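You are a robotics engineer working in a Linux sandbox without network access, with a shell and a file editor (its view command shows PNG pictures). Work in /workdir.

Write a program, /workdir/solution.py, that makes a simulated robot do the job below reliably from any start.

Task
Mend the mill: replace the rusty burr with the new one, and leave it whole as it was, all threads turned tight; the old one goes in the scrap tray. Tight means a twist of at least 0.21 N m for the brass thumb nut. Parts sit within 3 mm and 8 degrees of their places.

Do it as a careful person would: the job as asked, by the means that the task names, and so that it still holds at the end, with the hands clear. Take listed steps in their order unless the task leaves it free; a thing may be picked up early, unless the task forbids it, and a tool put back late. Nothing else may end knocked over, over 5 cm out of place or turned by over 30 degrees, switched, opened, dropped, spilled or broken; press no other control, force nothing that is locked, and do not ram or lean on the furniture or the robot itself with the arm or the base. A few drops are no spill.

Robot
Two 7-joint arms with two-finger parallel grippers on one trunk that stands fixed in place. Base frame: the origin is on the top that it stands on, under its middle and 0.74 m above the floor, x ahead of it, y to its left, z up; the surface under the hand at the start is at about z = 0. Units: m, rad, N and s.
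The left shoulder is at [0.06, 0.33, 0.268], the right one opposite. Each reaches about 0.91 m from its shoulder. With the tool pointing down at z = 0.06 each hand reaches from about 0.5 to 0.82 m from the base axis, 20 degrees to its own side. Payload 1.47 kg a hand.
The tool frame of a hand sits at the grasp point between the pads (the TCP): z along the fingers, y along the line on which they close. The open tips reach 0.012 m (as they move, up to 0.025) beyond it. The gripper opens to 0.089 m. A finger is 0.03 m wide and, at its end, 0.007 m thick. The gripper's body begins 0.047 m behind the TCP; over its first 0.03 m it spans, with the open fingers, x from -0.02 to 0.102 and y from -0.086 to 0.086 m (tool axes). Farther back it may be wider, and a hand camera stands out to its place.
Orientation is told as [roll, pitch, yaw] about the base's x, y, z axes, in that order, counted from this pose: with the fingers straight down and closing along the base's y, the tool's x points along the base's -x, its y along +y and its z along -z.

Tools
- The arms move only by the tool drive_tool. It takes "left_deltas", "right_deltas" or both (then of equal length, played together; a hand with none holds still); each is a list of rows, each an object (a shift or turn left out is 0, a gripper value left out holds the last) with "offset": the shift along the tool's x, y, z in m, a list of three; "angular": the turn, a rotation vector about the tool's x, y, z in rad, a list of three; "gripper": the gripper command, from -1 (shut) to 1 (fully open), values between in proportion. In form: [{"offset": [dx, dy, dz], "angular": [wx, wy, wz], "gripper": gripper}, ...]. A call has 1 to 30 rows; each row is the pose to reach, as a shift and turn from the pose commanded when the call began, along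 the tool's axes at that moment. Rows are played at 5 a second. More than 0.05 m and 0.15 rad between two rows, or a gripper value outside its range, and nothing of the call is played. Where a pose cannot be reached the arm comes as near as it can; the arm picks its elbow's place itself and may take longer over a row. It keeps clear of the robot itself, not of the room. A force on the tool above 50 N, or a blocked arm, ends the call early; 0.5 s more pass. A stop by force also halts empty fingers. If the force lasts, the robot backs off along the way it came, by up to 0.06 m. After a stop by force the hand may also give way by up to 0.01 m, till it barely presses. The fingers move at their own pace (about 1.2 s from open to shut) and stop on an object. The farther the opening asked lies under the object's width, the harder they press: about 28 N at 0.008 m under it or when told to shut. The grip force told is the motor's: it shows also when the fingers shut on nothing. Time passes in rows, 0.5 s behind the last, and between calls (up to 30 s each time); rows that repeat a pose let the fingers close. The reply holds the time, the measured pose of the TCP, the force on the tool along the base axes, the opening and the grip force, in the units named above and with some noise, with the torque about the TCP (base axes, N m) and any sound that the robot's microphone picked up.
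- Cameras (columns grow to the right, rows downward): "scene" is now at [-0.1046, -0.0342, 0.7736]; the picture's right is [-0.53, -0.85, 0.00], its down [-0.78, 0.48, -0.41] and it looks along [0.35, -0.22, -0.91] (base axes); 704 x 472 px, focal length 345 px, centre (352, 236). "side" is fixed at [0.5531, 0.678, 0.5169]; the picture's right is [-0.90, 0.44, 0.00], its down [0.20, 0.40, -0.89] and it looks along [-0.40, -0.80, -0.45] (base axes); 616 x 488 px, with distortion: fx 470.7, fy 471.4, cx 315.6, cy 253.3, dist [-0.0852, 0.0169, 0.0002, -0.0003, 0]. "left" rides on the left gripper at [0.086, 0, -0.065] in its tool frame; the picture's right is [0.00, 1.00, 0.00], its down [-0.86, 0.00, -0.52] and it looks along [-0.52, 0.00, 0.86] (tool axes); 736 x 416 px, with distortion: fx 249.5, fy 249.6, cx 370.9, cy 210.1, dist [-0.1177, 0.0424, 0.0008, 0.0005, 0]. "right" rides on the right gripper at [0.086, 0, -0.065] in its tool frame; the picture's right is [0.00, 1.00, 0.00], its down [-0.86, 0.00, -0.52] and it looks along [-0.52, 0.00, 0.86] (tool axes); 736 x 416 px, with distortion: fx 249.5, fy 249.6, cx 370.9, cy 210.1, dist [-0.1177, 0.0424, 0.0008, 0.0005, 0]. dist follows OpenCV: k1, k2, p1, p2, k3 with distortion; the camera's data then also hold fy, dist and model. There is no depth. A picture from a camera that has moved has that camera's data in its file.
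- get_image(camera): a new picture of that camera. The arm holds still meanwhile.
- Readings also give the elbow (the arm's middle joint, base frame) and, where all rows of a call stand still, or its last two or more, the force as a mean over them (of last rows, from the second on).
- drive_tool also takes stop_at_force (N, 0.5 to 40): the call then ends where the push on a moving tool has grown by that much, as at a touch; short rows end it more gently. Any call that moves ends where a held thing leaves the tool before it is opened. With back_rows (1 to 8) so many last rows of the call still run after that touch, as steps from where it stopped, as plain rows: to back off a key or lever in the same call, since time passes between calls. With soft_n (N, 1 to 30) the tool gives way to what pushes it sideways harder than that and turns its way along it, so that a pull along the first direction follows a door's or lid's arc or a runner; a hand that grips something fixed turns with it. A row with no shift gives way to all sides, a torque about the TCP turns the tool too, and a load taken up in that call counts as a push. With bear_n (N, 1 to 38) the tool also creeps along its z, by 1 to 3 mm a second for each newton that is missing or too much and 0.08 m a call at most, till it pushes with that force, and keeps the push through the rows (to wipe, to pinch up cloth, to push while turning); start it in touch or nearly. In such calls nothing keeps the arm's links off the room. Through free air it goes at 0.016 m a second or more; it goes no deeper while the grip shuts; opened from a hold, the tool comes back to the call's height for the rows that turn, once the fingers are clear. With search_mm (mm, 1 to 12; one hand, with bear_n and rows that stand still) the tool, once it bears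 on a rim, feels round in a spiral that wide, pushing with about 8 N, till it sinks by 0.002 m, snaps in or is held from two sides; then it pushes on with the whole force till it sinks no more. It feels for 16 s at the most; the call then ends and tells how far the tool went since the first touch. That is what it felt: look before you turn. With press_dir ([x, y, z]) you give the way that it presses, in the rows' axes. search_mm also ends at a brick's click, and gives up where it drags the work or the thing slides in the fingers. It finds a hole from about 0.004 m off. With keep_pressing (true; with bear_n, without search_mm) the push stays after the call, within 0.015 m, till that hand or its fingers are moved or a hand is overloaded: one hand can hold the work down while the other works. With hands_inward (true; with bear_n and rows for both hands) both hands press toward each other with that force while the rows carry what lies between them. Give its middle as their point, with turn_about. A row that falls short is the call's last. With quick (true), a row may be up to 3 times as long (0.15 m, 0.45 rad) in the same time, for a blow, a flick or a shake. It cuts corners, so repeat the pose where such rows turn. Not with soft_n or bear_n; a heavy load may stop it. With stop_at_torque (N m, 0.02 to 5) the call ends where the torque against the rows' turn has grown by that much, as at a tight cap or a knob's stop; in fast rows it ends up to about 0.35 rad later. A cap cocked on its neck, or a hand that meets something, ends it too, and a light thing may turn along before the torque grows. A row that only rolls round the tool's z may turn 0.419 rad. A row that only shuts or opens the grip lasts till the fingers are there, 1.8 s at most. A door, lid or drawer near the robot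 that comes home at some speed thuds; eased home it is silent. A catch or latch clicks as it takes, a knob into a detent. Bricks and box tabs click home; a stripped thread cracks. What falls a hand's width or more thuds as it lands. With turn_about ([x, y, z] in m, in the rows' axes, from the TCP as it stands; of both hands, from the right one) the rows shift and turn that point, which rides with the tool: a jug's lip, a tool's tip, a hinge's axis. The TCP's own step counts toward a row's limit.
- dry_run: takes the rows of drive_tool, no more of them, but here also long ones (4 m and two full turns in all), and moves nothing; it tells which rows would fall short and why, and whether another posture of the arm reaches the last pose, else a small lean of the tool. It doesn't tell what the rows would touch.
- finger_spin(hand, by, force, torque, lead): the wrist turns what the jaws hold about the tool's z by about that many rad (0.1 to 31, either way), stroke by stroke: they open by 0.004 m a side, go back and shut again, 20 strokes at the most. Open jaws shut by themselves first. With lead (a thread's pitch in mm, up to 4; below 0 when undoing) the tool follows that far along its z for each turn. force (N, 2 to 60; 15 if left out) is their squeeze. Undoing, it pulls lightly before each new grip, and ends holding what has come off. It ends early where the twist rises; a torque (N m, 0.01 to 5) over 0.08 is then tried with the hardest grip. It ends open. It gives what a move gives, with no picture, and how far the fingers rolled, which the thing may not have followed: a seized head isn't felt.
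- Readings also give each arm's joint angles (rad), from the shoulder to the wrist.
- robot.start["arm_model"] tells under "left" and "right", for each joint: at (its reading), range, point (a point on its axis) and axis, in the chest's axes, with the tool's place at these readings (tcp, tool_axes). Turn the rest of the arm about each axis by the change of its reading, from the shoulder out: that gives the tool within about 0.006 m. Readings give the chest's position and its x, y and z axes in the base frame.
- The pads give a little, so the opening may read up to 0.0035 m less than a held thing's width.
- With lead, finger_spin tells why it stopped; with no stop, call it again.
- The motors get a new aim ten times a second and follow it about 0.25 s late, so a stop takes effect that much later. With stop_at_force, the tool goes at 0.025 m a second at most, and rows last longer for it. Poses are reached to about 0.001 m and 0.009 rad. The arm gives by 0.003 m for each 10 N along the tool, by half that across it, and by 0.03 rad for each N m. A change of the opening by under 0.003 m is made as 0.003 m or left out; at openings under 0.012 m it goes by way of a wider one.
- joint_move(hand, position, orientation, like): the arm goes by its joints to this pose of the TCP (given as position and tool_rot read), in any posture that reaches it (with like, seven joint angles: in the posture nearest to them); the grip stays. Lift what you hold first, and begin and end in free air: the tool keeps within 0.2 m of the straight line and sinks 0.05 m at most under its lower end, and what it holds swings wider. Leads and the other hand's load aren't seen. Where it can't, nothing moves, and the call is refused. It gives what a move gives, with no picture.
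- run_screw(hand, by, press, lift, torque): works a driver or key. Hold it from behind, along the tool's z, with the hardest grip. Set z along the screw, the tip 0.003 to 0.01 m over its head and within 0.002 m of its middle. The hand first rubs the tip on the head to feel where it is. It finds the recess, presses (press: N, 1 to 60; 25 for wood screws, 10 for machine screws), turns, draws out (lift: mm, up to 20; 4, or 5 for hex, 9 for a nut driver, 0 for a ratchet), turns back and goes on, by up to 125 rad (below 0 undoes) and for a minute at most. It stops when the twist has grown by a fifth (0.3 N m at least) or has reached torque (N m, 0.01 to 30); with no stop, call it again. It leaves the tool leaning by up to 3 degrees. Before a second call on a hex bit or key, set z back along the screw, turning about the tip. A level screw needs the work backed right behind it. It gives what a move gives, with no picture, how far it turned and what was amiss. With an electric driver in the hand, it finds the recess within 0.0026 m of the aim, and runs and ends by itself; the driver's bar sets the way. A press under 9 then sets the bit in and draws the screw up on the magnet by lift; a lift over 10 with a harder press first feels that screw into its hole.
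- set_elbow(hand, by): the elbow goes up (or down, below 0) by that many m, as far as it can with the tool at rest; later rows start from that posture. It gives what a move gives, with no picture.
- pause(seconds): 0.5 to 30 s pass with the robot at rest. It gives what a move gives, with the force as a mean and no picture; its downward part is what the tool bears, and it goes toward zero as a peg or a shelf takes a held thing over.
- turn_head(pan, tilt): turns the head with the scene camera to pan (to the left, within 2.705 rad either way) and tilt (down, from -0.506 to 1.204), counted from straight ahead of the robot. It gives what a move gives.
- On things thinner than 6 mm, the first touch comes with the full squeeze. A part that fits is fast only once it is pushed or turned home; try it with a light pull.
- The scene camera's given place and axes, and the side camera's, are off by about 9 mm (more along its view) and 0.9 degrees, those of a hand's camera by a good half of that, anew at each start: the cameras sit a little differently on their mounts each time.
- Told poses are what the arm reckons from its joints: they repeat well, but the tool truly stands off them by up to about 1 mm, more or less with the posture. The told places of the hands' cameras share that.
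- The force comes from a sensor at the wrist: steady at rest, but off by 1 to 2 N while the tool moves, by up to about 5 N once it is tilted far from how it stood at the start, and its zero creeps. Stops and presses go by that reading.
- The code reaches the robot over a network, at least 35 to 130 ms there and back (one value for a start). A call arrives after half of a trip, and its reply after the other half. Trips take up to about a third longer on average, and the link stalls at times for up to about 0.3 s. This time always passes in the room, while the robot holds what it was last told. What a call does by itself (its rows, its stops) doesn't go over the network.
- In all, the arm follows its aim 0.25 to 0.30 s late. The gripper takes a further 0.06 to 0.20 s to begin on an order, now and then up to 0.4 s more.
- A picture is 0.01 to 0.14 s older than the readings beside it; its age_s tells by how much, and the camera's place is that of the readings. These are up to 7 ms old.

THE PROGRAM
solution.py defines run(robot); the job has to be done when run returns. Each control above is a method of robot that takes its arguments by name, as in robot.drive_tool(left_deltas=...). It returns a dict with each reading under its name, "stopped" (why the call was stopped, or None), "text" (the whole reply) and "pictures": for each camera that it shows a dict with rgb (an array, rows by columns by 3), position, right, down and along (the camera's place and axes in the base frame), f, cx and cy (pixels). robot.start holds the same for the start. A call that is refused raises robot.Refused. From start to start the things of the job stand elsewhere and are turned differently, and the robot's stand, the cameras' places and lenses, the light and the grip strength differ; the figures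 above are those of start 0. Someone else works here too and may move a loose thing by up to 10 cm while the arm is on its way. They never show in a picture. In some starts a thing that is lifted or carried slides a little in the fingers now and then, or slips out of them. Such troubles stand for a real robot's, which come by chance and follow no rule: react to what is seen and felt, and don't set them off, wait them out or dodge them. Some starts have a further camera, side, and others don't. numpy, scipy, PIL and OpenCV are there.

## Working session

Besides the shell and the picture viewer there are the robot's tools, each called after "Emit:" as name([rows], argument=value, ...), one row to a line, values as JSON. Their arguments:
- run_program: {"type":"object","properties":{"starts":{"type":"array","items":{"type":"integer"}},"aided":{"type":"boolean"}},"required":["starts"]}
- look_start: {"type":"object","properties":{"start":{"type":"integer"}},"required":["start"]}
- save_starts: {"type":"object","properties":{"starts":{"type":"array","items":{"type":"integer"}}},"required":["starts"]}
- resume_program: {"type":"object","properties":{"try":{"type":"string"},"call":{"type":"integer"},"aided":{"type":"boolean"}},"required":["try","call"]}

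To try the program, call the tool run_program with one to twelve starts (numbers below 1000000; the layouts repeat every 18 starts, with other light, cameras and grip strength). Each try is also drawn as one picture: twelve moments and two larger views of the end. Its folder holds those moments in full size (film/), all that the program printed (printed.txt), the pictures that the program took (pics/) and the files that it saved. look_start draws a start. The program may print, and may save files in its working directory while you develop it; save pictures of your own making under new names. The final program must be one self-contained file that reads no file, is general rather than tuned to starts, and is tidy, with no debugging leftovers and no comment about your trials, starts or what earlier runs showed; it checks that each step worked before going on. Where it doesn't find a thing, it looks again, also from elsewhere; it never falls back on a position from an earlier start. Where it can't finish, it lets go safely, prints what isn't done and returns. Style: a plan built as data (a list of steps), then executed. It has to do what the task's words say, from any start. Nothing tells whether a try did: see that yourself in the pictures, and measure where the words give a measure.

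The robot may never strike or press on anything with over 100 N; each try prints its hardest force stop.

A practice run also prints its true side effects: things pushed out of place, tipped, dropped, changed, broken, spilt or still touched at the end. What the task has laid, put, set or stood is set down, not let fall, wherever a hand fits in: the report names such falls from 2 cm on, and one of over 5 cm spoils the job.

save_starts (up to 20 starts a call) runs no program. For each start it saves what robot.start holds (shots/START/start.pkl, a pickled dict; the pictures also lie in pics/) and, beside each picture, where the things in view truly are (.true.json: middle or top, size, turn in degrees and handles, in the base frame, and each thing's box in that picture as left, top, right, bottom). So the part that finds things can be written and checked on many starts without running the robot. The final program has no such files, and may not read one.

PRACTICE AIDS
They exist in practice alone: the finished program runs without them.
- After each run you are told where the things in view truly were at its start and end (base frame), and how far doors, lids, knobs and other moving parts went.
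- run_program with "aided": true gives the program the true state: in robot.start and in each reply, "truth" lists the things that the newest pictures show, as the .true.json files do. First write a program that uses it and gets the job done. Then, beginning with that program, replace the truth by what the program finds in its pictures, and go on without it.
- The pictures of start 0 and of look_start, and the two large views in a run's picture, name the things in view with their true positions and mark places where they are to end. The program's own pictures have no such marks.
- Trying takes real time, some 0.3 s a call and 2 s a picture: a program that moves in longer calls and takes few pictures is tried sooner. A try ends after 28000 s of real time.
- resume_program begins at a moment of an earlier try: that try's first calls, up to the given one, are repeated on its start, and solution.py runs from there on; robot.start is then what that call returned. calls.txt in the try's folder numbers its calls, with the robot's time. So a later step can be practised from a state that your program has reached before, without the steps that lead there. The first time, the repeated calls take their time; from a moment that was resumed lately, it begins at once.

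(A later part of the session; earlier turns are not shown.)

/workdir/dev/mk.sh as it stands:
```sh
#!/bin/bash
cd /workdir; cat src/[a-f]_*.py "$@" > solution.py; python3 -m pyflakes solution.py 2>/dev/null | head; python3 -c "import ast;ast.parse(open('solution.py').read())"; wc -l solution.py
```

```bash
cd /workdir; cat src/c_view.py
```

```text
# ------------------------------------------------------------------ pictures

class Camera:
    """What is learnt about the hand camera: its place on the tool and how it renders the table."""

    def __init__(self):
        self.mount = None
        self.table = None


class View:
    """One picture of the hand camera, with the tool's pose and opening at that moment."""

    def __init__(self, camera, picture, tool, opening):
        self.camera, self.tool, self.opening = camera, tool, opening
        self.rgb = cv2.GaussianBlur(picture["rgb"].astype(np.float32), (0, 0), 0.6)
        self.focal = np.array([picture["f"], picture.get("fy", picture["f"])])
        self.centre = np.array([picture["cx"], picture["cy"]])
        self.dist = picture.get("dist", (0, 0, 0, 0, 0))
        if camera.mount is None:
            axes = np.column_stack([picture["right"], picture["down"], picture["along"]])
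            camera.mount = tool.inverse() @ Pose(picture["position"], turn(rotvec(axes)))
            ahead = grid(np.linspace(-0.2, 0.1, 30), np.linspace(-0.25, 0.25, 50), [0]) + tool.at_height(0).p
            camera.table = np.percentile(self.read(self.rgb, self.project(ahead)), 65, axis=0)

    @property
    def eye(self):
        return self.tool @ self.camera.mount

    def project(self, points, mount=None):
        q = (self.tool @ (mount or self.camera.mount)).to_local(points)
        x, y = (q[..., i] / np.maximum(q[..., 2], 1e-3) for i in (0, 1))
        k1, k2, p1, p2, k3 = self.dist
        r2 = np.minimum(x * x + y * y, 9.0)
        gain = 1 + r2 * (k1 + r2 * (k2 + r2 * k3))
        return np.stack([x * gain + 2 * p1 * x * y + p2 * (r2 + 2 * x * x),
                         y * gain + 2 * p2 * x * y + p1 * (r2 + 2 * y * y)], -1) * self.focal + self.centre

    @staticmethod
    def read(image, pixels):
        columns, rows = (np.clip(pixels[..., i] + 0.5, 0, image.shape[1 - i] - 1).astype(int) for i in (0, 1))
        return image[rows, columns]

    def clear(self):
        """1 where the picture shows the room, 0 where the hand covers it and along its border."""
        mask = np.zeros(self.rgb.shape[:2], np.uint8)
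        mask[4:round(0.87 * len(mask)), 4:-4] = 1
        for solid in finger_boxes(self.opening):
            pixels = self.project(self.tool.to_world(solid.corners)).clip(-5000, 5000)
            cv2.fillConvexPoly(mask, cv2.convexHull(pixels.round().astype(np.int32)), 0)
        return cv2.erode(mask, np.ones((5, 5))).astype(np.float32)

    @cached_property
    def colours(self):
        """How well each pixel fits each colour, judged against the table's."""
        logs = np.log((self.rgb + 6) / (self.camera.table + 6)).astype(np.float32)
        light, red, blue = logs[..., 1], logs[..., 0] - logs[..., 1], logs[..., 2] - logs[..., 1]
        coarse = ndimage.percentile_filter(light[::8, ::8], 65, size=11)
        shade = light - cv2.resize(cv2.blur(coarse, (5, 5)), light.shape[::-1])
        neutral = ramp(abs(red + 0.02), 0.12, 0.07) * ramp(blue, -0.14, -0.07)
        steel = neutral * ramp(light, -1.2, -0.85) * np.maximum(ramp(shade, -0.08, -0.25), ramp(blue, 0.04, 0.1))
        brown = ramp(light, -0.5, -0.7) * ramp(red, 0.7, 0.58) * ramp(blue, 0.1, 0.03) * ramp(blue, -0.5, -0.35)
        tray = ramp(red, 0.42, 0.52) * ramp(light, -1.7, -1.3)
        mirrored = np.maximum(neutral, cv2.dilate(tray, np.ones((31, 31))))
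        return {
            "table": ramp(abs(red), 0.08, 0.04) * ramp(abs(blue), 0.09, 0.05) * ramp(light, -0.75, -0.55),
            "brass": ramp(blue, -0.3, -0.45),
            "wood": ramp(abs(red - 0.18), 0.13, 0.08) * ramp(abs(blue + 0.21), 0.17, 0.1) * ramp(light, -1.2, -0.9),
            "black": ramp(light, -0.6, -0.9) * ramp(red, 0.14, 0.06),
            "dark": ramp(light, -0.6, -0.9) * ramp(red, 0.5, 0.38),
            "red": tray,
            "rust": brown * ramp(red - 0.1 * light, 0.3, 0.43),
            "steel": steel,
            "grey": np.maximum(steel, 0.6 * mirrored),
        }

    @cached_property
    def grain(self):
        """The direction of the edges at each pixel, as cosine and sine of twice their normal's angle."""
        root = cv2.GaussianBlur(np.sqrt(self.rgb), (0, 0), 0.6)
        dy, dx = np.gradient(root, axis=(0, 1))
        xx, yy, xy = (dx * dx).sum(2), (dy * dy).sum(2), (dx * dy).sum(2)
        return cv2.GaussianBlur(np.dstack([xx - yy, 2 * xy]) / (xx + yy + 0.15)[..., None], (0, 0), 1.2)

    def shows(self, points, others):
        """Whether the bodies leave each point in view."""
        shown = np.ones(len(points), bool)
        for shape, pose in others:
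            shown &= ~shape.hides(pose.to_local(points), pose.to_local(self.eye.p))
        return shown

    def patch(self, colour, point, radius):
        """The middle of the patch of this colour that lies next to where the point shows."""
        rows, columns = np.nonzero(self.colours[colour] * self.clear() > 0.5)
        pixels, middle = np.column_stack([columns, rows]), self.project(point)
        size = self.focal[0] * radius / np.linalg.norm(point - self.eye.p)
        for widening in (2.5, 2, 1.5, 1.2, 1.2):
            near = np.linalg.norm(pixels - middle, axis=1) < widening * size
            if near.sum() < 0.2 * size ** 2:
                return None
            middle = pixels[near].mean(0)
        return middle

    def outline(self, shape, pose, others=()):
        """The contour points of a shape that the others leave in view, their pixels and normals."""
        eye = self.eye.p
        step = np.linalg.norm(eye - pose.to_world(shape.middle)) / self.focal[0] * max(2.5, 50 * shape.radius)
        points, tangents = shape.contour(pose.to_local(eye), step)
        points, tangents = pose.to_world(points), tangents @ pose.R.T
        shown = self.shows(points, others)
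        points, tangents = points[shown], tangents[shown]
        pixels = self.project(points)
        return points, pixels, unit(self.project(points + 1e-4 * tangents) - pixels)[:, ::-1] * (1, -1)

    def nearest_edges(self, pixels, normals, reach):
        """How far along each normal the best edge lies, and how sure it is."""
        s = np.arange(-reach - 1, reach + 1.01, 0.25)
        line = pixels[:, None] + s[:, None] * normals[:, None]
        beside = (normals[:, ::-1] * (1, -1))[:, None]
        profile = sum(cv2.remap(self.rgb, (line + k * beside).astype(np.float32), None, cv2.INTER_LINEAR,
                                borderMode=cv2.BORDER_REPLICATE) for k in (-1, 0, 1)) / 3
        slope, s = np.linalg.norm(profile[:, 4:] - profile[:, :-4], axis=2), s[2:-2]
        before, here, after = slope[:, :-2], slope[:, 1:-1], slope[:, 2:]
        peaks = np.where((here > before) & (here >= after), here, 0)
        best = np.argmax(np.sqrt(peaks) / (1 + (s[1:-1] / reach) ** 2), axis=1)
        before, here, after, peak = (a[np.arange(len(best)), best] for a in (before, here, after, peaks))
        vertex = np.clip((before - after) / (2 * (before - 2 * here + after) - 1e-6), -0.5, 0.5)
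        return s[best + 1] + 0.25 * vertex, ramp(peak, 3, 15)


# ------------------------------------------------------------------ finding things in pictures

ON_TABLE = np.array([0.01, 0.01, 0, 0, 0, 0.3])                 # how far a fit may shift and turn a thing
ANYHOW = np.array([0.01, 0.01, 0.01, 0.3, 0.3, 0.3])
IN_HAND = np.array([0.008, 0.0005, 0.008, 0.01, 0.1, 0.1])
ON_SPINDLE = np.array([0.0005, 0.0005, 0.005, 0, 0, 0.3])
SAGGING = np.array([0.001, 0.001, 0.005, 0.03, 0.1, 0.3])
MOUNT_PLAY = np.array([0.005, 0.005, 0.007, 0.008, 0.008, 0.008])


def nudge(x):
    return Pose(x[:3], turn(x[3:6]))


def fit(views, bodies, frame, play, others=(), reaches=(5, 3, 2, 1.5), calibrate=False):
    """Draws a rigid group of (shape, pose) onto the edges in the views, within the play along the frame's axes.

    Returns the first body's new pose and the share of the outline that meets an edge.
    With calibrate, the camera's mount is corrected as well.
    """
    camera, play = views[0].camera, np.concatenate([play, MOUNT_PLAY * calibrate])
    mount, x, free, masks = camera.mount, np.zeros(12), np.flatnonzero(play), [v.clear() for v in views]

    def motion(y):
        return frame @ nudge(y * play) @ frame.inverse()

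    for reach in reaches:
        moved, rows, misses, weights = motion(x), [], [], []
        placed = [(shape, moved @ pose) for shape, pose in bodies]
        trials = [(motion(y) @ moved.inverse(), mount @ nudge((y * play)[6:])) for y in x + 0.01 * np.eye(12)[free]]
        for view, mask in zip(views, masks):
            found = [view.outline(*body, placed[:i] + placed[i + 1:] + list(others)) for i, body in enumerate(placed)]
            points, pixels, normals = (np.vstack(a) for a in zip(*found))
            points, pixels, normals = (a[view.read(mask, pixels) > 0] for a in (points, pixels, normals))
            if len(points):
                miss, weight = view.nearest_edges(pixels, normals, reach)
                rows.append(np.column_stack([((view.project(m.to_world(points), c) - pixels) * normals).sum(1) / 0.01
                                             for m, c in trials]))
                misses.append(miss)
                weights.append(weight)
        if sum(map(len, misses)) < 15:
            return bodies[0][1], 0.0
        slopes, miss, weight, step = np.vstack(rows), np.concatenate(misses), np.concatenate(weights), 0 * x[free]
        for _ in range(4):
            w = weight ** 2 / (1 + ((miss - slopes @ step) * 3 / reach) ** 2)
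            step = np.linalg.solve(slopes.T * w @ slopes + np.eye(len(free)), slopes.T @ (w * miss) - x[free])
        x[free] += step
        camera.mount = mount @ nudge((x * play)[6:])
    return motion(x) @ bodies[0][1], float(np.mean(weight * np.exp(-(miss - slopes @ step) ** 2)))


def centre_on_nut(views, mill):
    """Corrects the mill's place and the camera's mount roughly, by where the brass of the nut shows."""
    camera, nut = views[0].camera, mill.to_world((SEAT[NUT] + 0.011) * UP)
    seen = [(view, pixel) for view in views if (pixel := view.patch("brass", nut, 0.016)) is not None]

    def misses(x):
        mount, point = camera.mount @ nudge(x[:6] * MOUNT_PLAY), nut + 0.02 * np.append(x[6:], 0)
        return np.concatenate([x] + [view.project(point, mount) - pixel for view, pixel in seen])

    x = optimize.least_squares(misses, np.zeros(8), loss="soft_l1").x
    camera.mount = camera.mount @ nudge(x[:6] * MOUNT_PLAY)
    return mill.shifted(0.02 * np.append(x[6:], 0))


def likeness(views, masks, bodies, shifts, others=(), edges=True):
    """For each shift of the bodies, how well the views show their colours and outlines (about 0 to 1)."""
    sums = {}

    def add(key, values, seen):
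        sums[key] = sums.get(key, 0) + np.array([(values * seen).sum(1), seen.sum(1) + 0.1 * seen.shape[1]])

    for view, mask in zip(views, masks):
        middle = bodies[0][1].to_world(bodies[0][0].middle)
        moves = (view.project(middle + shifts) - view.project(middle))[:, None]
        for shape, pose in bodies:
            for colour, points in shape.filling.items():
                points = pose.to_world(points[::1 + len(points) // 60])
                pixels = view.project(points) + moves
                seen = view.read(mask, pixels) * view.shows(points, others)
                add(colour, view.read(view.colours[colour], pixels), seen)
            if edges:
                _, pixels, normals = view.outline(shape, pose, others)
                doubled = np.column_stack([normals[:, 0] ** 2 - normals[:, 1] ** 2, 2 * normals.prod(1)])
                add("edges", (view.read(view.grain, pixels + moves) * doubled).sum(2), view.read(mask, pixels + moves))
    shares = {key: 1.1 * total / count for key, (total, count) in sums.items()}
    outline = shares.pop("edges", None)
    colour = np.mean(list(shares.values()), axis=0)
    return (colour + outline) / 2 if edges else colour


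def table_places(z, step):
    return grid(np.arange(-0.15, 0.88, step), np.arange(-0.98, 0.6, step), [z])


def sightings(views, thing, places, others, count, doubt=0.0):
    """Those of the places where the views best show the thing's mark amid other colours."""
    colour, _, radius = thing.mark
    total, seen = np.zeros(len(places)), np.zeros(len(places))
    for view in views:
        mask = view.clear()
        image = cv2.blur(view.colours[colour] * mask, (3, 3))
        shown = np.flatnonzero(view.read(mask, view.project(places)) * view.shows(places, others))
        inside = view.read(image, view.project(places[shown, None] + ring(0.55 * radius, 0, 5))).mean(1)
        marked = shown[inside > 0.1]
        around = view.read(image, view.project(places[marked, None] + ring(3 * radius, 0, 10)))
        total[marked] += np.sqrt(np.clip(inside[inside > 0.1] - np.sort(around)[:, 6], 0, 1))
        seen[shown] += 1
    score, best = total / (seen + 0.5) - doubt, []
    while len(best) < count and score.max() > 0.25:
        best.append(places[score.argmax()])
        score[np.linalg.norm(places - best[-1], axis=1) < 0.02 + radius] = 0
    return best


def shortlist(views, bodies, seeds, shifts, count, edges=True, weight=lambda pose: 1):
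    """The seed poses that are most like the views, each at its best shift."""
    masks, ranked = [view.clear() for view in views], []
    for seed in seeds:
        scores = likeness(views, masks, bodies(seed), shifts, edges=edges)
        pose = seed.shifted(shifts[scores.argmax()])
        ranked.append((-scores.max() * weight(pose), pose))
    return [pose for _, pose in cheapest(ranked, count)]


def judged_fit(views, thing, seed, play, others, axes=None):
    """Fits the thing from a seed; returns its pose, and how well edges and colours bear that out."""
    pose, quality = fit(views, thing.body(seed), Pose(seed.to_world(thing.pivot), axes), play, others)
    colour = likeness(views, [view.clear() for view in views], thing.body(pose), np.zeros((1, 3)), others, edges=False)
    return pose, quality * math.sqrt(colour[0])


def likeliest(fits):
    return max(fits, key=lambda pair: pair[1])


def track(views, thing, pose, play, others, axes=np.eye(3)):
    """Measures a thing that should be near this pose, within the play along the axes."""
    spin = 0.35 if thing.period == math.pi / 3 else 0.06
    shifts = grid(*(np.arange(-4, 5) * 0.25 * p if p > 0.002 else [0] for p in play[:3])) @ axes.T
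    turns = grid([0], [0, -0.1, 0.1] if play[4] else [0], [0, -spin, spin] if thing.period else [0])
    seeds = [pose.turned(axes @ by, pose.to_world(thing.pivot)) for by in turns]
    seeds = shortlist(views, thing.body, seeds, shifts, 3)
    return likeliest(judged_fit(views, thing, seed, play, others, axes) for seed in seeds)


def attitudes(thing):
    """Turns that cover all the ways in which a thing can stand or lie."""
    if not thing.grips:
        return [turn(spin * UP) for spin in np.arange(0, thing.period, 0.12)]
    return [turn(tilt * level(way)) @ turn(spin * UP)
            for tilt in np.linspace(0, math.pi, 11)
            for way in np.linspace(0, 2 * math.pi, max(1, round(20 * math.sin(tilt))), endpoint=False)
            for spin in np.arange(0, max(thing.period, 0.1), 0.32 if thing is CRANK else 0.53)]


def recognise(views, thing, place, others, hints=()):
    """Measures a thing whose mark was sighted near the place, however it lies; it has to rest on something."""
    low, steps = place[2] < MILL_TOP, np.arange(-4, 5) * max(0.0035, thing.shape.radius / 20)
    coarse = grid(steps[1::3], steps[1::3], [0]) if low else np.zeros((1, 3))
    fine = grid(steps, steps, [0] if low else steps)

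    def support(pose, tolerance=0.012, most=1.0):
        space = clearance(pose.to_world(thing.shape.corners), others) if thing.grips else 0
        return 1 / (1 + (min(space, most) / tolerance) ** 2)

    def judged(seed, play=ANYHOW if thing.grips else ON_TABLE):
        pose, credit = judged_fit(views, thing, seed, play, others)
        return pose, credit * support(pose, 0.005, 1.0 if low else 0.002)

    def seeded(R):
        pose = Pose(place - R @ thing.mark[1], R)
        return pose.raised(-pose.to_world(thing.shape.corners)[:, 2].min()) if low else pose

    seeds = [seed for seed in map(seeded, attitudes(thing)) if seed.to_world(thing.mark[1])[2] < place[2] + 0.025]
    best = list(hints)
    for least, most, count in ((0, 0.2, 2), (0.2, 2.6, 7), (2.6, 4, 2)):
        band = [seed for seed in seeds if least <= seed.tilt < most]
        band = shortlist(views, thing.body, band, coarse, 30 * count, edges=False)
        band = shortlist(views, thing.body, band, fine, 5 * count, weight=support)
        best += shortlist(views, thing.body, band, fine, count, weight=support)
    pose, credit = judged(likeliest(map(judged, best))[0])
    if not low or thing is not NEW_BURR:
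        return pose, credit
    # Steel mirrors its surroundings and is easily mistaken, so the ways in which the burr can rest are favoured.
    credit *= 1 if abs(pose.tilt - np.array([0, thing.lying, math.pi])).min() < UPRIGHT else 0.75
    seeds = [seeded(turn(thing.lying * level(way))) for way in np.arange(0, 2 * math.pi, 0.2)]
    seeds = shortlist(views, thing.body, seeds, 1.8 * fine, 4, weight=support)
    return likeliest([(pose, credit)] + [judged(seed, ON_TABLE) for seed in seeds])


def whole_mill(pose):
    return MILL.body(pose) + CRANK.body(pose.raised(SEAT[CRANK])) + NUT.body(pose.raised(SEAT[NUT]))


def spot_mill(views):
    """The rough pose of the mill with its crank and nut on, or None."""
    places = sightings(views, MILL, table_places(MILL.mark[1][2], 0.008), (), 3)
    seeds = [standing(x, y, 0, yaw) for x, y, _ in places for yaw in np.arange(0, 2 * math.pi, 0.15)]
    steps = np.arange(-8, 9) * 0.005
    return next(iter(shortlist(views, whole_mill, seeds, grid(steps, steps, [0]), 1, edges=False)), None)


class Table:
    """How much bare table there is round each point, leaving aside the things of the job."""
    STEP = 0.01
    AXES = np.arange(-0.2, 0.95, STEP), np.arange(-1.05, 0.7, STEP)
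    CELLS = grid(*AXES, [0])

    def __init__(self, views=(), bodies=()):
        self.votes, self.seen = np.zeros(len(self.CELLS)), np.full(len(self.CELLS), 0.1)
        self.learn(views, bodies)

    def learn(self, views, bodies):
        for view in views:
            pixels = view.project(self.CELLS)
            shown = view.read(view.clear(), pixels) * view.shows(self.CELLS, bodies)
            self.votes += shown * view.read(cv2.blur(view.colours["table"], (3, 3)), pixels)
            self.seen += shown
        for shape, pose in bodies:
            beneath = shape.distance(pose.to_local(self.CELLS)) < 0.03
            self.votes[beneath] = self.seen[beneath] = 10
        bare = ndimage.median_filter((self.votes / self.seen).reshape([len(axis) for axis in self.AXES]), 3) > 0.6
        bare = ndimage.binary_opening(bare, iterations=3)
        self.rooms = (ndimage.distance_transform_edt(bare) - ndimage.distance_transform_edt(~bare)) * self.STEP

    def room(self, points):
        """The distance to the nearest other thing or edge; negative within them."""
        index = [(np.asarray(points)[..., i] - axis[0]) / self.STEP for i, axis in enumerate(self.AXES)]
        return ndimage.map_coordinates(self.rooms, np.reshape(index, (2, -1)), order=1, mode="nearest")
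```

```bash
cd /workdir; dev/mk.sh; awk 'length>120' solution.py; grep -n "pickle\|open(\|truth" solution.py; tail -5 solution.py; cp solution.py dev/final_035.py; cat dev/sum.sh; cat dev/stats.py | head -50
```

```text
1625 solution.py
        if not job.attempt(action, *things):
            job.let_go()
            print("Not done: " + "; ".join(step[0] for step in PLAN[number:]))
            return
    print("The mill is mended.")
#!/bin/bash
# short summary of a run batch
for d in /workdir/runs/$1_start*; do echo "#### $d"; grep -E '^\[[0-9]+\] (!!|Traceback)|Error|recognise' $d/log.txt | cut -c1-170; done
import sys, glob, re
for d in sorted(glob.glob(f'/workdir/runs/{sys.argv[1]}_start*')):
    L = open(d + '/log.txt').read().split('\n'); txt = '\n'.join(L)
    tight = txt[txt.rfind('== tighten'):]
    tz = [float(x) for x in re.findall(r'roll/\d+ .*? Tz(-?[\d.]+) .*torque', tight)]
    F = max(sum(float(x) ** 2 for x in m) ** .5 for m in re.findall(r' F\((-?[\d.]+),(-?[\d.]+),(-?[\d.]+)\)', txt))
    cr = [(float(c), n) for n, c in re.findall(r'track (\w+ ?\w*) \(.*credit ([\d.]+)', txt)]
    feel = len(re.findall(r' lower/', txt)); offers = len(re.findall(r' offer_nut/5', txt))
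    print(d[-3:], 'Tz', tz[-2:], 'Fmax %.0f' % F, 'feels', feel, 'offers', offers, 'low credits', sorted(cr)[:3])
```

Emit:
run_program(starts=[300,301,302,303,304,305,306,307,308,309,310,311], aided=false)

```text
start 300: the program ran to its end; ended at 480 s after 232 calls; force stops 0; side effects: none; picture: runs/035_start300/film.png
truly, at the start (base frame, m): coffee mill middle [0.251, 0.067, 0.083], turned -48.0 degrees; new burr middle [0.387, 0.093, 0.029], turned -99.0 degrees; mill crank middle [0.277, 0.038, 0.161], turned -48.0 degrees; brass thumb nut middle [0.251, 0.067, 0.162], turned -48.0 degrees; rusty burr middle [0.251, 0.067, 0.123], turned -48.0 degrees; scrap top [0.34, -0.14, 0.004], turned -90.0 degrees; scrap tray middle [0.34, -0.14, 0.013], turned -90.0 degrees; leaflet middle [0.493, 0.463, 0.133], turned -97.0 degrees
truly, at the end (base frame, m): coffee mill middle [0.251, 0.067, 0.083], turned -48.0 degrees; new burr middle [0.251, 0.067, 0.123], turned -49.0 degrees; mill crank middle [0.275, 0.037, 0.161], turned -51.0 degrees; brass thumb nut middle [0.251, 0.067, 0.162], turned -97.0 degrees; rusty burr middle [0.341, -0.141, 0.033], turned -74.0 degrees; scrap top [0.34, -0.14, 0.004], turned -90.0 degrees; leaflet middle [0.493, 0.463, 0.133], turned -97.0 degrees; scrap tray middle [0.34, -0.14, 0.013], turned -90.0 degrees
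The mill is mended.

start 301: the program ran to its end; ended at 513 s after 249 calls; force stops 0; side effects: none; picture: runs/035_start301/film.png
truly, at the start (base frame, m): coffee mill middle [0.214, -0.029, 0.083], turned -98.0 degrees; new burr middle [0.171, -0.249, 0.029], turned -81.0 degrees; mill crank middle [0.208, -0.067, 0.161], turned -98.0 degrees; brass thumb nut middle [0.214, -0.029, 0.162], turned -98.0 degrees; rusty burr middle [0.214, -0.029, 0.123], turned -98.0 degrees; scrap top [0.24, -0.49, 0.004], turned -90.0 degrees; leaflet middle [0.479, 0.213, 0.133], turned -90.0 degrees; scrap tray middle [0.24, -0.49, 0.013], turned -90.0 degrees
truly, at the end (base frame, m): coffee mill middle [0.214, -0.029, 0.083], turned -98.0 degrees; new burr middle [0.214, -0.029, 0.123], turned -39.0 degrees; mill crank middle [0.209, -0.067, 0.161], turned -98.0 degrees; brass thumb nut middle [0.214, -0.029, 0.162], turned -153.0 degrees; rusty burr middle [0.24, -0.489, 0.033], turned 161.0 degrees; scrap top [0.24, -0.49, 0.004], turned -90.0 degrees
The mill is mended.

start 302: the program ran to its end; ended at 518 s after 249 calls; force stops 0; side effects: none; picture: runs/035_start302/film.png
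truly, at the start (base frame, m): coffee mill middle [0.213, -0.078, 0.083], turned -72.0 degrees; new burr middle [0.086, -0.193, 0.029], turned 90.0 degrees; mill crank middle [0.225, -0.115, 0.161], turned -72.0 degrees; brass thumb nut middle [0.213, -0.078, 0.162], turned -72.0 degrees; rusty burr middle [0.213, -0.078, 0.123], turned -72.0 degrees; scrap top [0.262, -0.276, 0.004], turned 92.0 degrees; leaflet middle [0.487, 0.189, 0.133], turned -102.0 degrees
truly, at the end (base frame, m): coffee mill middle [0.213, -0.078, 0.083], turned -72.0 degrees; new burr middle [0.213, -0.078, 0.123], turned 48.0 degrees; mill crank middle [0.224, -0.115, 0.161], turned -74.0 degrees; brass thumb nut middle [0.213, -0.078, 0.162], turned -130.0 degrees; rusty burr middle [0.265, -0.276, 0.033], turned -120.0 degrees; scrap top [0.262, -0.276, 0.004], turned 92.0 degrees; scrap tray middle [0.262, -0.276, 0.013], turned 92.0 degrees
The mill is mended.

start 303: the program ran to its end; ended at 478 s after 232 calls; force stops 0; side effects: none; picture: runs/035_start303/film.png
truly, at the start (base frame, m): coffee mill middle [0.229, 0.06, 0.083], turned -105.0 degrees; new burr middle [0.394, 0.186, 0.029], turned -110.0 degrees; mill crank middle [0.219, 0.023, 0.161], turned -105.0 degrees; brass thumb nut middle [0.229, 0.06, 0.162], turned -105.0 degrees; rusty burr middle [0.229, 0.06, 0.123], turned -105.0 degrees; scrap top [0.29, -0.19, 0.004], turned -90.0 degrees; scrap tray middle [0.29, -0.19, 0.013], turned -90.0 degrees; leaflet middle [0.46, 0.543, 0.133], turned -107.0 degrees
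truly, at the end (base frame, m): coffee mill middle [0.229, 0.06, 0.083], turned -105.0 degrees; new burr middle [0.23, 0.061, 0.123], turned -106.0 degrees; mill crank middle [0.218, 0.024, 0.161], turned -108.0 degrees; brass thumb nut middle [0.229, 0.06, 0.162], turned -134.0 degrees; rusty burr middle [0.291, -0.189, 0.033], turned -126.0 degrees; scrap top [0.29, -0.19, 0.004], turned -90.0 degrees; leaflet middle [0.46, 0.543, 0.133], turned -107.0 degrees
The mill is mended.

start 304: the program ran to its end; ended at 538 s after 255 calls; force stops 0; side effects: none; picture: runs/035_start304/film.png
truly, at the start (base frame, m): coffee mill middle [0.375, -0.208, 0.083], turned -93.0 degrees; new burr middle [0.329, -0.336, 0.029], turned -113.0 degrees; mill crank middle [0.373, -0.246, 0.161], turned -93.0 degrees; brass thumb nut middle [0.375, -0.208, 0.162], turned -93.0 degrees; rusty burr middle [0.375, -0.208, 0.123], turned -93.0 degrees; scrap top [0.29, -0.44, 0.004], turned -90.0 degrees; scrap tray middle [0.29, -0.44, 0.013], turned -90.0 degrees; leaflet middle [0.477, 0.242, 0.133], turned -95.0 degrees
truly, at the end (base frame, m): coffee mill middle [0.375, -0.208, 0.083], turned -93.0 degrees; new burr middle [0.375, -0.208, 0.123], turned 28.0 degrees; mill crank middle [0.372, -0.246, 0.161], turned -94.0 degrees; brass thumb nut middle [0.375, -0.208, 0.162], turned -158.0 degrees; rusty burr middle [0.293, -0.44, 0.033], turned -139.0 degrees; scrap top [0.29, -0.44, 0.004], turned -90.0 degrees; scrap tray middle [0.29, -0.44, 0.013], turned -90.0 degrees
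setback: the part slipped in the fingers
The mill is mended.

start 305: the program ran to its end; ended at 496 s after 233 calls; force stops 0; side effects: none; picture: runs/035_start305/film.png
truly, at the start (base frame, m): coffee mill middle [0.22, 0.079, 0.083], turned -45.0 degrees; new burr middle [0.413, 0.054, 0.029], turned -11.0 degrees; mill crank middle [0.248, 0.052, 0.161], turned -45.0 degrees; brass thumb nut middle [0.22, 0.079, 0.162], turned -45.0 degrees; rusty burr middle [0.22, 0.079, 0.123], turned -45.0 degrees; scrap top [0.34, -0.14, 0.004], turned -90.0 degrees; leaflet middle [0.507, 0.467, 0.133], turned -107.0 degrees; scrap tray middle [0.34, -0.14, 0.013], turned -90.0 degrees
truly, at the end (base frame, m): coffee mill middle [0.221, 0.079, 0.083], turned -45.0 degrees; new burr middle [0.22, 0.08, 0.123], turned 14.0 degrees; mill crank middle [0.247, 0.053, 0.161], turned -45.0 degrees; brass thumb nut middle [0.221, 0.079, 0.162], turned -104.0 degrees; rusty burr middle [0.341, -0.138, 0.033], turned -78.0 degrees; scrap top [0.34, -0.14, 0.004], turned -90.0 degrees; leaflet middle [0.507, 0.467, 0.133], turned -107.0 degrees; scrap tray middle [0.34, -0.14, 0.013], turned -90.0 degrees
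The mill is mended.

start 306: the program ran to its end; ended at 444 s after 224 calls; force stops 0; side effects: none; picture: runs/035_start306/film.png
truly, at the start (base frame, m): coffee mill middle [0.198, -0.071, 0.083], turned -47.0 degrees; new burr middle [0.274, -0.232, 0.029], turned -103.0 degrees; mill crank middle [0.225, -0.099, 0.161], turned -47.0 degrees; brass thumb nut middle [0.198, -0.071, 0.162], turned -47.0 degrees; rusty burr middle [0.198, -0.071, 0.123], turned -47.0 degrees; scrap top [0.24, -0.49, 0.004], turned -90.0 degrees; leaflet middle [0.533, 0.096, 0.133], turned -97.0 degrees; scrap tray middle [0.24, -0.49, 0.013], turned -90.0 degrees
truly, at the end (base frame, m): coffee mill middle [0.198, -0.071, 0.083], turned -46.0 degrees; new burr middle [0.197, -0.071, 0.123], turned -47.0 degrees; mill crank middle [0.222, -0.1, 0.161], turned -49.0 degrees; brass thumb nut middle [0.198, -0.071, 0.162], turned -47.0 degrees; rusty burr middle [0.242, -0.489, 0.033], turned -148.0 degrees; scrap top [0.24, -0.49, 0.004], turned -90.0 degrees
The mill is mended.

start 307: the program ran to its end; ended at 808 s after 417 calls; force stops 0; side effects: none; picture: runs/035_start307/film.png
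truly, at the start (base frame, m): coffee mill middle [0.293, 0.072, 0.083], turned -88.0 degrees; new burr middle [0.421, -0.06, 0.029], turned 48.0 degrees; mill crank middle [0.294, 0.033, 0.161], turned -88.0 degrees; brass thumb nut middle [0.293, 0.072, 0.162], turned -88.0 degrees; rusty burr middle [0.293, 0.072, 0.123], turned -88.0 degrees; scrap top [0.34, -0.24, 0.004], turned -90.0 degrees; leaflet middle [0.525, 0.313, 0.133], turned -92.0 degrees; scrap tray middle [0.34, -0.24, 0.013], turned -90.0 degrees
truly, at the end (base frame, m): coffee mill middle [0.293, 0.072, 0.083], turned -88.0 degrees; new burr middle [0.292, 0.072, 0.123], turned 91.0 degrees; mill crank middle [0.292, 0.034, 0.161], turned -91.0 degrees; brass thumb nut middle [0.293, 0.072, 0.162], turned 14.0 degrees; rusty burr middle [0.343, -0.24, 0.033], turned -118.0 degrees; scrap top [0.34, -0.24, 0.004], turned -90.0 degrees; leaflet middle [0.525, 0.313, 0.133], turned -92.0 degrees
setback: the part slipped in the fingers
setback: the part slipped in the fingers
setback: the part slipped in the fingers
setback: the part slipped in the fingers
setback: the part slipped in the fingers
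The mill is mended.

start 308: the program ran to its end; ended at 468 s after 226 calls; force stops 0; side effects: none; picture: runs/035_start308/film.png
truly, at the start (base frame, m): coffee mill middle [0.383, -0.267, 0.083], turned -77.0 degrees; new burr middle [0.249, -0.294, 0.029], turned 53.0 degrees; mill crank middle [0.392, -0.305, 0.161], turned -77.0 degrees; brass thumb nut middle [0.383, -0.267, 0.162], turned -77.0 degrees; rusty burr middle [0.383, -0.267, 0.123], turned -77.0 degrees; scrap top [0.34, -0.49, 0.004], turned -90.0 degrees; scrap tray middle [0.34, -0.49, 0.013], turned -90.0 degrees; leaflet middle [0.587, 0.058, 0.133], turned -103.0 degrees
truly, at the end (base frame, m): coffee mill middle [0.383, -0.267, 0.083], turned -77.0 degrees; new burr middle [0.383, -0.267, 0.123], turned -17.0 degrees; mill crank middle [0.393, -0.305, 0.161], turned -76.0 degrees; brass thumb nut middle [0.383, -0.267, 0.162], turned -70.0 degrees; rusty burr middle [0.34, -0.49, 0.033], turned -97.0 degrees; scrap top [0.34, -0.49, 0.004], turned -90.0 degrees; scrap tray middle [0.34, -0.49, 0.013], turned -90.0 degrees
The mill is mended.

start 309: the program ran to its end; ended at 839 s after 363 calls; force stops 0; side effects: none; picture: runs/035_start309/film.png
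truly, at the start (base frame, m): coffee mill middle [0.188, 0.016, 0.083], turned -92.0 degrees; new burr middle [0.308, -0.008, 0.029], turned 117.0 degrees; mill crank middle [0.187, -0.023, 0.161], turned -92.0 degrees; brass thumb nut middle [0.188, 0.016, 0.162], turned -92.0 degrees; rusty burr middle [0.188, 0.016, 0.123], turned -92.0 degrees; scrap top [0.336, -0.176, 0.004], turned -146.0 degrees; scrap tray middle [0.336, -0.176, 0.013], turned -146.0 degrees
truly, at the end (base frame, m): coffee mill middle [0.187, 0.015, 0.083], turned -92.0 degrees; new burr middle [0.187, 0.015, 0.123], turned 149.0 degrees; mill crank middle [0.187, -0.023, 0.161], turned -90.0 degrees; brass thumb nut middle [0.187, 0.015, 0.162], turned -144.0 degrees; rusty burr middle [0.338, -0.177, 0.033], turned -114.0 degrees; scrap top [0.336, -0.176, 0.004], turned -146.0 degrees; leaflet middle [0.546, 0.463, 0.133], turned -88.0 degrees; scrap tray middle [0.336, -0.176, 0.013], turned -146.0 degrees
setback: the part slipped in the fingers
The mill is mended.

start 310: the program ran to its end; ended at 480 s after 232 calls; force stops 0; side effects: none; picture: runs/035_start310/film.png
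truly, at the start (base frame, m): coffee mill middle [0.135, -0.149, 0.083], turned -41.0 degrees; new burr middle [0.364, -0.373, 0.029], turned 16.0 degrees; mill crank middle [0.165, -0.174, 0.161], turned -41.0 degrees; brass thumb nut middle [0.135, -0.149, 0.162], turned -41.0 degrees; rusty burr middle [0.135, -0.149, 0.123], turned -41.0 degrees; scrap top [0.309, -0.474, 0.004], turned 175.0 degrees; leaflet middle [0.531, 0.166, 0.133], turned -99.0 degrees; scrap tray middle [0.309, -0.474, 0.013], turned 175.0 degrees
truly, at the end (base frame, m): coffee mill middle [0.135, -0.149, 0.083], turned -41.0 degrees; new burr middle [0.135, -0.149, 0.123], turned 79.0 degrees; mill crank middle [0.163, -0.175, 0.161], turned -43.0 degrees; brass thumb nut middle [0.135, -0.149, 0.162], turned -75.0 degrees; rusty burr middle [0.312, -0.474, 0.033], turned -137.0 degrees; scrap top [0.309, -0.474, 0.004], turned 175.0 degrees
The mill is mended.

start 311: the program ran to its end; ended at 563 s after 285 calls; force stops 0; side effects: none; picture: runs/035_start311/film.png
truly, at the start (base frame, m): coffee mill middle [0.313, -0.21, 0.083], turned -142.0 degrees; new burr middle [0.257, -0.413, 0.029], turned 84.0 degrees; mill crank middle [0.283, -0.234, 0.161], turned -142.0 degrees; brass thumb nut middle [0.313, -0.21, 0.162], turned -142.0 degrees; rusty burr middle [0.313, -0.21, 0.123], turned -142.0 degrees; scrap top [0.29, -0.54, 0.004], turned -90.0 degrees; leaflet middle [0.583, -0.025, 0.133], turned -83.0 degrees; scrap tray middle [0.29, -0.54, 0.013], turned -90.0 degrees
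truly, at the end (base frame, m): coffee mill middle [0.313, -0.21, 0.083], turned -142.0 degrees; new burr middle [0.313, -0.21, 0.123], turned 159.0 degrees; mill crank middle [0.282, -0.233, 0.161], turned -144.0 degrees; brass thumb nut middle [0.313, -0.21, 0.162], turned -145.0 degrees; rusty burr middle [0.292, -0.539, 0.033], turned 161.0 degrees; scrap top [0.29, -0.54, 0.004], turned -90.0 degrees; leaflet middle [0.583, -0.025, 0.133], turned -83.0 degrees
setback: the part slipped in the fingers
setback: the crank is not where it was
setback: the part slipped in the fingers
The mill is mended.
```

```bash
cd /workdir; cmp solution.py dev/final_035.py && echo same; ls runs | grep 035; ls runs/035_start307 runs/035_start307/film; tail -22 runs/035_start300/calls.txt | cut -c1-260
```

```text
same
035_start300
035_start301
035_start302
035_start303
035_start304
035_start305
035_start306
035_start307
035_start308
035_start309
035_start310
035_start311
runs/035_start307:
calls.txt
film
film.png
pics
printed.txt
solution.py

runs/035_start307/film:
00_0s.png
01_28s.png
02_84s.png
03_111s.png
04_138s.png
05_200s.png
06_252s.png
07_354s.png
08_446s.png
09_556s.png
10_764s.png
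11_808s.png
211 436.6 s drive_tool
212 440.3 s drive_tool
213 441.1 s drive_tool
214 442.5 s drive_tool
215 449.1 s drive_tool
216 453.1 s drive_tool
217 454.4 s drive_tool
218 457.0 s drive_tool
219 457.9 s drive_tool
220 459.3 s drive_tool
221 467.7 s drive_tool
222 468.9 s drive_tool
223 469.8 s drive_tool
224 470.6 s drive_tool
225 472.2 s drive_tool
226 473.3 s drive_tool
227 474.5 s drive_tool
228 475.5 s drive_tool
229 477.8 s drive_tool
230 477.9 s get_image
231 478.3 s get_image
232 480.0 s drive_tool
```

View /workdir/runs/035_start307/film.png

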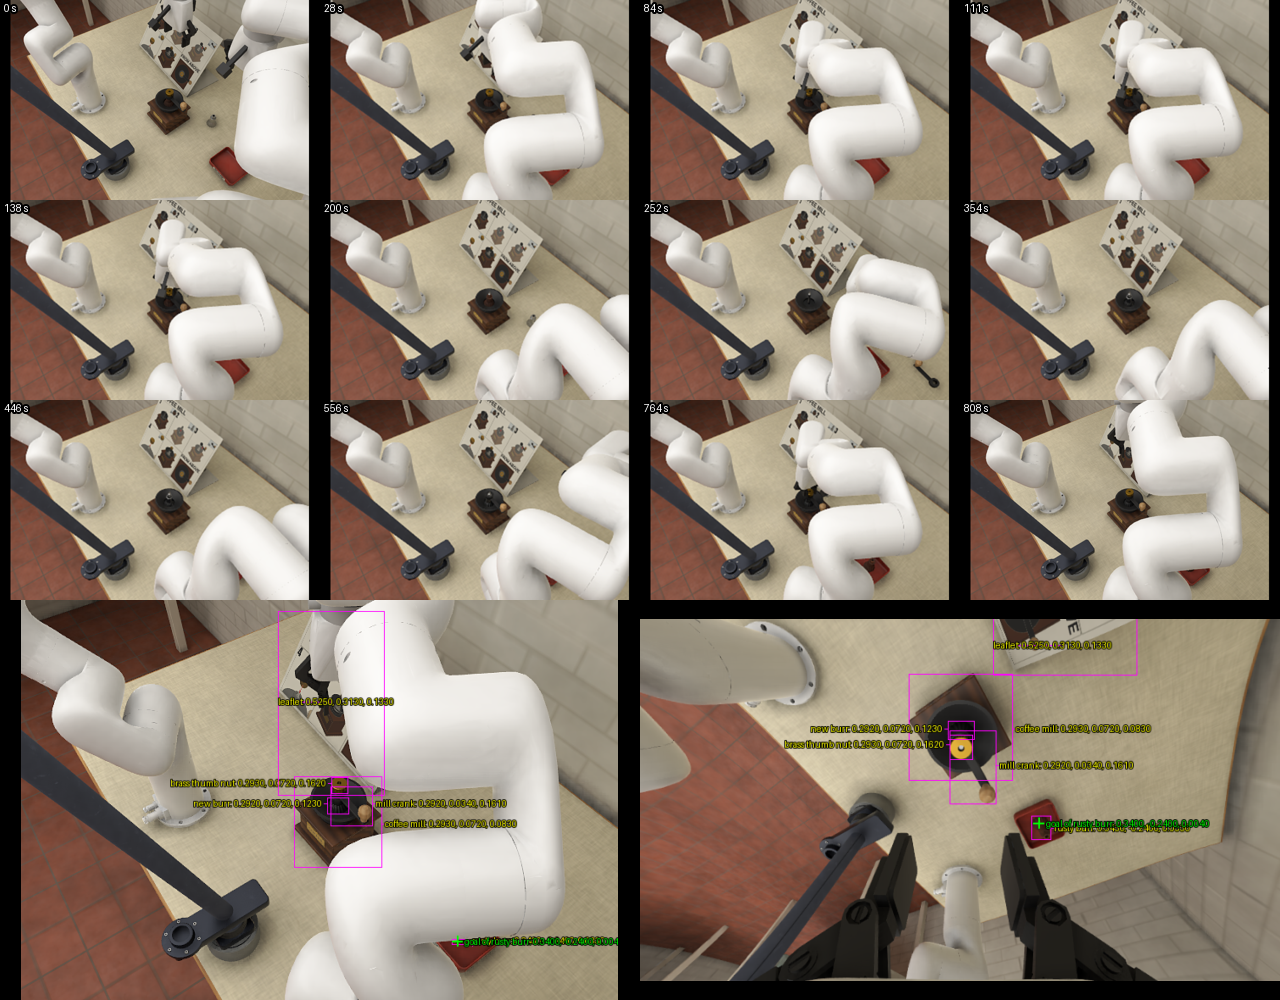

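View /workdir/runs/035_start309/film.png

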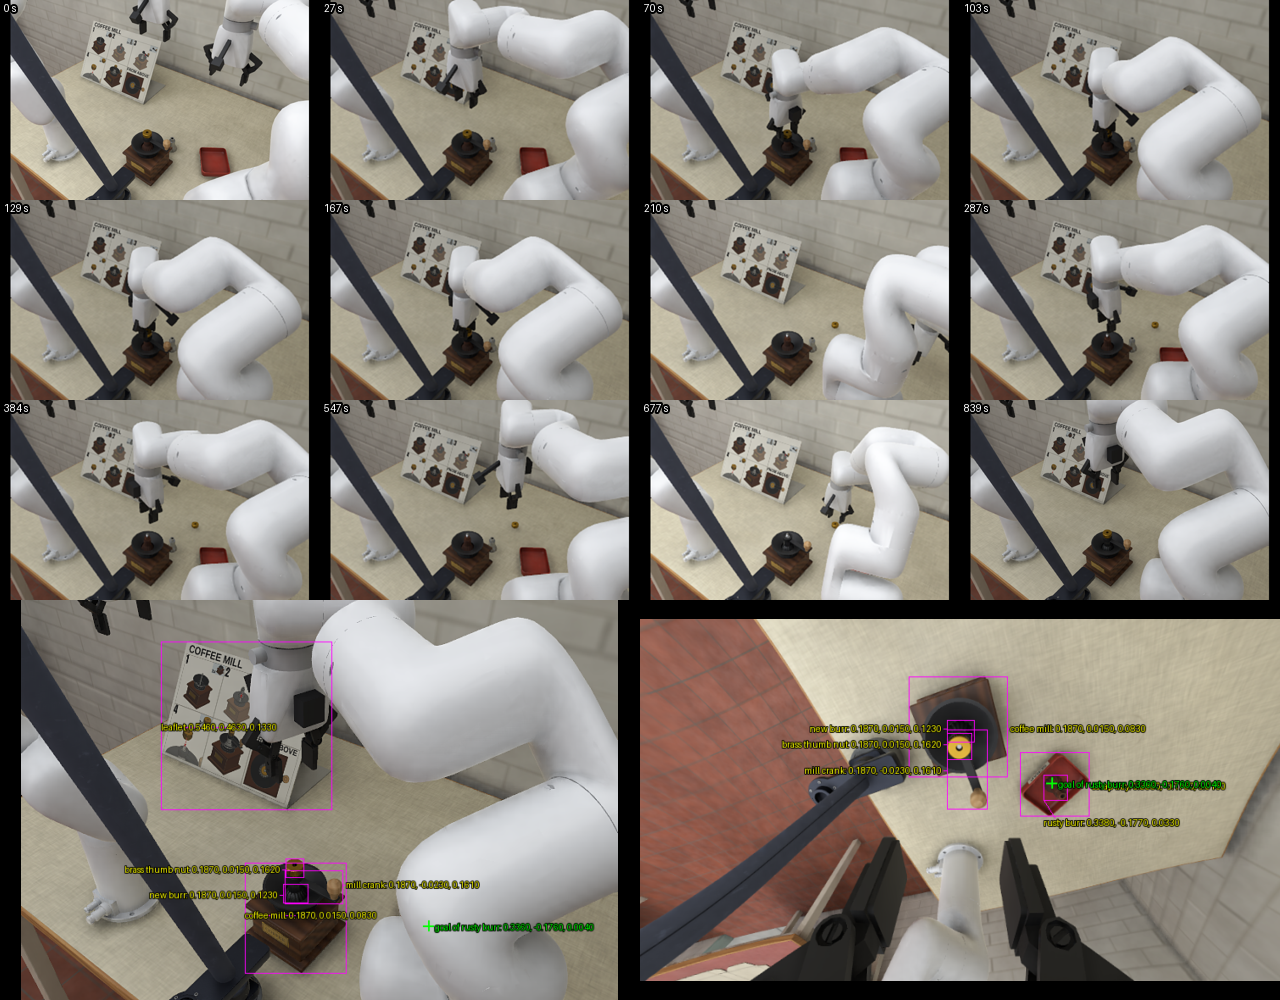

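```bash
cd /workdir; python3 dev/stats.py 034 | cut -c1-70; sed -n '/== tighten/,$p' runs/034_start255/log.txt | tail -24 | cut -c1-190; echo; awk '{print $4}' runs/035_start309/calls.txt | uniq -c | awk '{printf "%s×%s ", $1, substr($2,1,5)}'
```

```text
255 Tz [-0.01, -0.08] Fmax 7 feels 1 offers 1 low credits [(0.27, 'rus
256 Tz [] Fmax 8 feels 2 offers 0 low credits [(0.22, 'rusty burr'), (
257 Tz [-0.12, -0.18] Fmax 7 feels 1 offers 1 low credits [(0.19, 'rus
258 Tz [-0.07, -0.18] Fmax 7 feels 0 offers 1 low credits [(0.26, 'new
259 Tz [0.02, -0.23] Fmax 8 feels 2 offers 1 low credits [(0.28, 'rust
260 Tz [-0.09, -0.13] Fmax 9 feels 0 offers 1 low credits [(0.36, 'rus
261 Tz [0.03, -0.25] Fmax 7 feels 1 offers 1 low credits [(0.17, 'rust
262 Tz [0.1, 0.0] Fmax 7 feels 1 offers 1 low credits [(0.19, 'rusty b
263 Tz [-0.2, -0.27] Fmax 8 feels 2 offers 1 low credits [(0.25, 'rust
264 Tz [-0.11, -0.23] Fmax 7 feels 0 offers 1 low credits [(0.32, 'rus
265 Tz [0.04, -0.09] Fmax 7 feels 1 offers 1 low credits [(0.04, 'new 
266 Tz [-0.16, -0.12] Fmax 7 feels 2 offers 1 low credits [(0.29, 'rus
[465]   #221 roll/16 p(187.6,16.1,180.1) tw-2.68 ln(0.00,0.00) F(-0.8,-1.3,0.7) Tz-0.13 w30.0 q3=1.0 S 16: the torque grew by the amount asked; the commanded pos
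[466]   #222 set_jaws/1 p(187.5,16.1,180.1) tw-2.67 ln(0.00,-0.00) F(-0.4,0.0,0.1) Tz-0.01 w39.9 q3=1.0 
[469]   #223 roll/10 p(187.3,16.2,179.9) tw1.00 ln(-0.00,-0.00) F(0.1,-0.1,0.2) Tz-0.01 w39.9 q3=0.4 
[470]   #224 line/1 p(187.3,16.0,181.0) tw1.01 ln(-0.00,-0.00) F(0.0,-0.3,0.1) Tz0.0 w39.9 q3=0.4 
[471]   #225 set_jaws/1 p(187.4,16.1,181.0) tw1.01 ln(-0.00,-0.00) F(0.8,0.0,0.2) Tz0.02 w30.0 q3=0.4 
[476]   #226 roll/25 p(187.4,16.2,180.8) tw0.85 ln(-0.00,-0.00) F(-0.1,0.1,0.1) Tz-0.01 w30.0 q3=0.4 S 9: the torque grew by the amount asked; the commanded pose
[477]   #227 set_jaws/1 p(187.4,16.2,180.8) tw0.85 ln(-0.00,-0.00) F(-0.1,0.0,0.1) Tz0.0 w39.9 q3=0.4 
[478]   #228 roll/1 p(187.4,16.2,180.9) tw1.00 ln(-0.00,-0.00) F(0.1,0.0,-0.1) Tz-0.01 w39.9 q3=0.4 
[479]   #229 line/1 p(187.5,16.2,180.9) tw1.00 ln(-0.00,-0.00) F(0.3,0.1,-0.1) Tz-0.01 w39.9 q3=0.4 
[481]   #230 set_jaws/1 p(187.4,16.1,180.9) tw1.00 ln(-0.00,-0.00) F(-0.3,-0.2,0.1) Tz-0.04 w29.3 q3=0.4 
[482]   #231 roll/25 p(187.4,16.1,180.9) tw0.99 ln(-0.00,-0.00) F(-0.3,0.1,-0.2) Tz-0.08 w29.3 q3=0.4 S 3: the torque grew by the amount asked; the commanded pose
[483]   #232 set_jaws/1 p(187.4,16.1,180.9) tw0.99 ln(-0.00,-0.00) F(-0.1,-0.2,-0.1) Tz-0.01 w50.5 q3=0.4 
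[484]   #233 line/2 p(187.2,15.5,240.3) tw0.99 ln(-0.00,-0.00) F(-0.2,0.1,-0.2) Tz-0.02 w50.5 q3=0.4 
[484] == inspect
[486]   #234 go/8 p(187.2,16.2,239.6) tw0.00 ln(-0.00,-0.00) F(-0.3,0.0,0.1) Tz-0.01 w50.5 q3=0.5 
[486]   #235 pic 33 confirm
[486]     track mill (188,16,0) y-92 t0 err(-0.1,-0.0,-0.0,0.2,0.0) credit 0.68 0.2s
[486]     track crank (188,16,140) y-90 t0 err(0.2,0.9,-0.2,0.3,0.4) credit 0.62 0.1s
[486]   #236 pic 34 confirm
[486]     track mill (188,16,0) y-92 t0 err(-0.1,-0.1,-0.0,0.1,0.0) credit 0.69 0.2s
[486]     track thumb nut (188,16,154) y-42 t0 err(-0.3,-0.1,0.9,0.0,0.0) credit 0.69 0.0s
[486] == withdraw
[489]   #237 go/5 p(187.5,16.7,379.7) tw0.00 ln(-0.00,-0.00) F(0.1,-0.1,0.1) Tz-0.01 w50.5 q3=0.5 
[489] !! The mill is mended.

3×drive 1×joint 1×dry_r 1×drive 1×get_i 1×dry_r 1×drive 1×get_i 1×dry_r 1×drive 1×get_i 3×drive 1×get_i 1×drive 1×get_i 1×drive 1×get_i 1×dry_r 2×drive 1×get_i 1×drive 1×get_i 53×drive 1×get_i 1×dry_r 4×drive 1×get_i 1×dry_r 2×drive 1×get_i 1×drive 1×get_i 3×drive 1×get_i 1×dry_r 5×drive 1×get_i 1×dry_r 2×drive 1×get_i 1×drive 1×get_i 7×drive 1×dry_r 1×drive 1×get_i 1×dry_r 1×drive 1×get_i 1×dry_r 1×drive 1×get_i 1×dry_r 1×drive 1×get_i 1×dry_r 1×drive 1×get_i 1×dry_r 1×drive 1×get_i 1×dry_r 1×drive 1×get_i 1×dry_r 1×drive 1×get_i 1×dry_r 1×drive 1×get_i 1×dry_r 1×drive 1×get_i 1×dry_r 1×drive 1×get_i 1×dry_r 1×drive 1×get_i 1×dry_r 1×drive 1×get_i 1×dry_r 1×drive 1×get_i 1×dry_r 1×drive 1×get_i 3×dry_r 1×drive 1×joint 1×dry_r 1×drive 1×get_i 1×dry_r 1×drive 1×get_i 1×dry_r 1×drive 1×get_i 1×dry_r 1×drive 1×get_i 1×dry_r 1×drive 1×get_i 1×dry_r 1×drive 1×get_i 1×dry_r 1×drive 1×get_i 1×dry_r 1×drive 1×get_i 1×dry_r 1×drive 1×get_i 1×drive 1×joint 1×dry_r 1×drive 1×get_i 1×dry_r 1×drive 1×get_i 1×dry_r 2×drive 1×get_i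 1×dry_r 1×drive 1×get_i 1×dry_r 1×drive 1×get_i 1×dry_r 1×drive 1×get_i 1×dry_r 1×drive 1×get_i 1×dry_r 1×drive 1×get_i 1×dry_r 1×drive 1×get_i 1×dry_r 1×drive 1×get_i 1×dry_r 1×drive 1×get_i 1×dry_r 2×drive 1×get_i 1×drive 1×get_i 4×drive 2×get_i 1×dry_r 4×drive 1×get_i 1×dry_r 2×drive 1×get_i 1×drive 1×get_i 4×drive 1×get_i 6×drive 1×get_i 1×dry_r 2×drive 1×get_i 1×drive 1×get_i 5×drive 1×get_i 8×drive 1×get_i 1×dry_r 2×drive 1×get_i 1×drive 1×get_i 4×drive 1×get_i 8×drive 1×dry_r 2×drive 1×get_i 1×drive 1×get_i 48×drive 2×get_i 1×drive 
```

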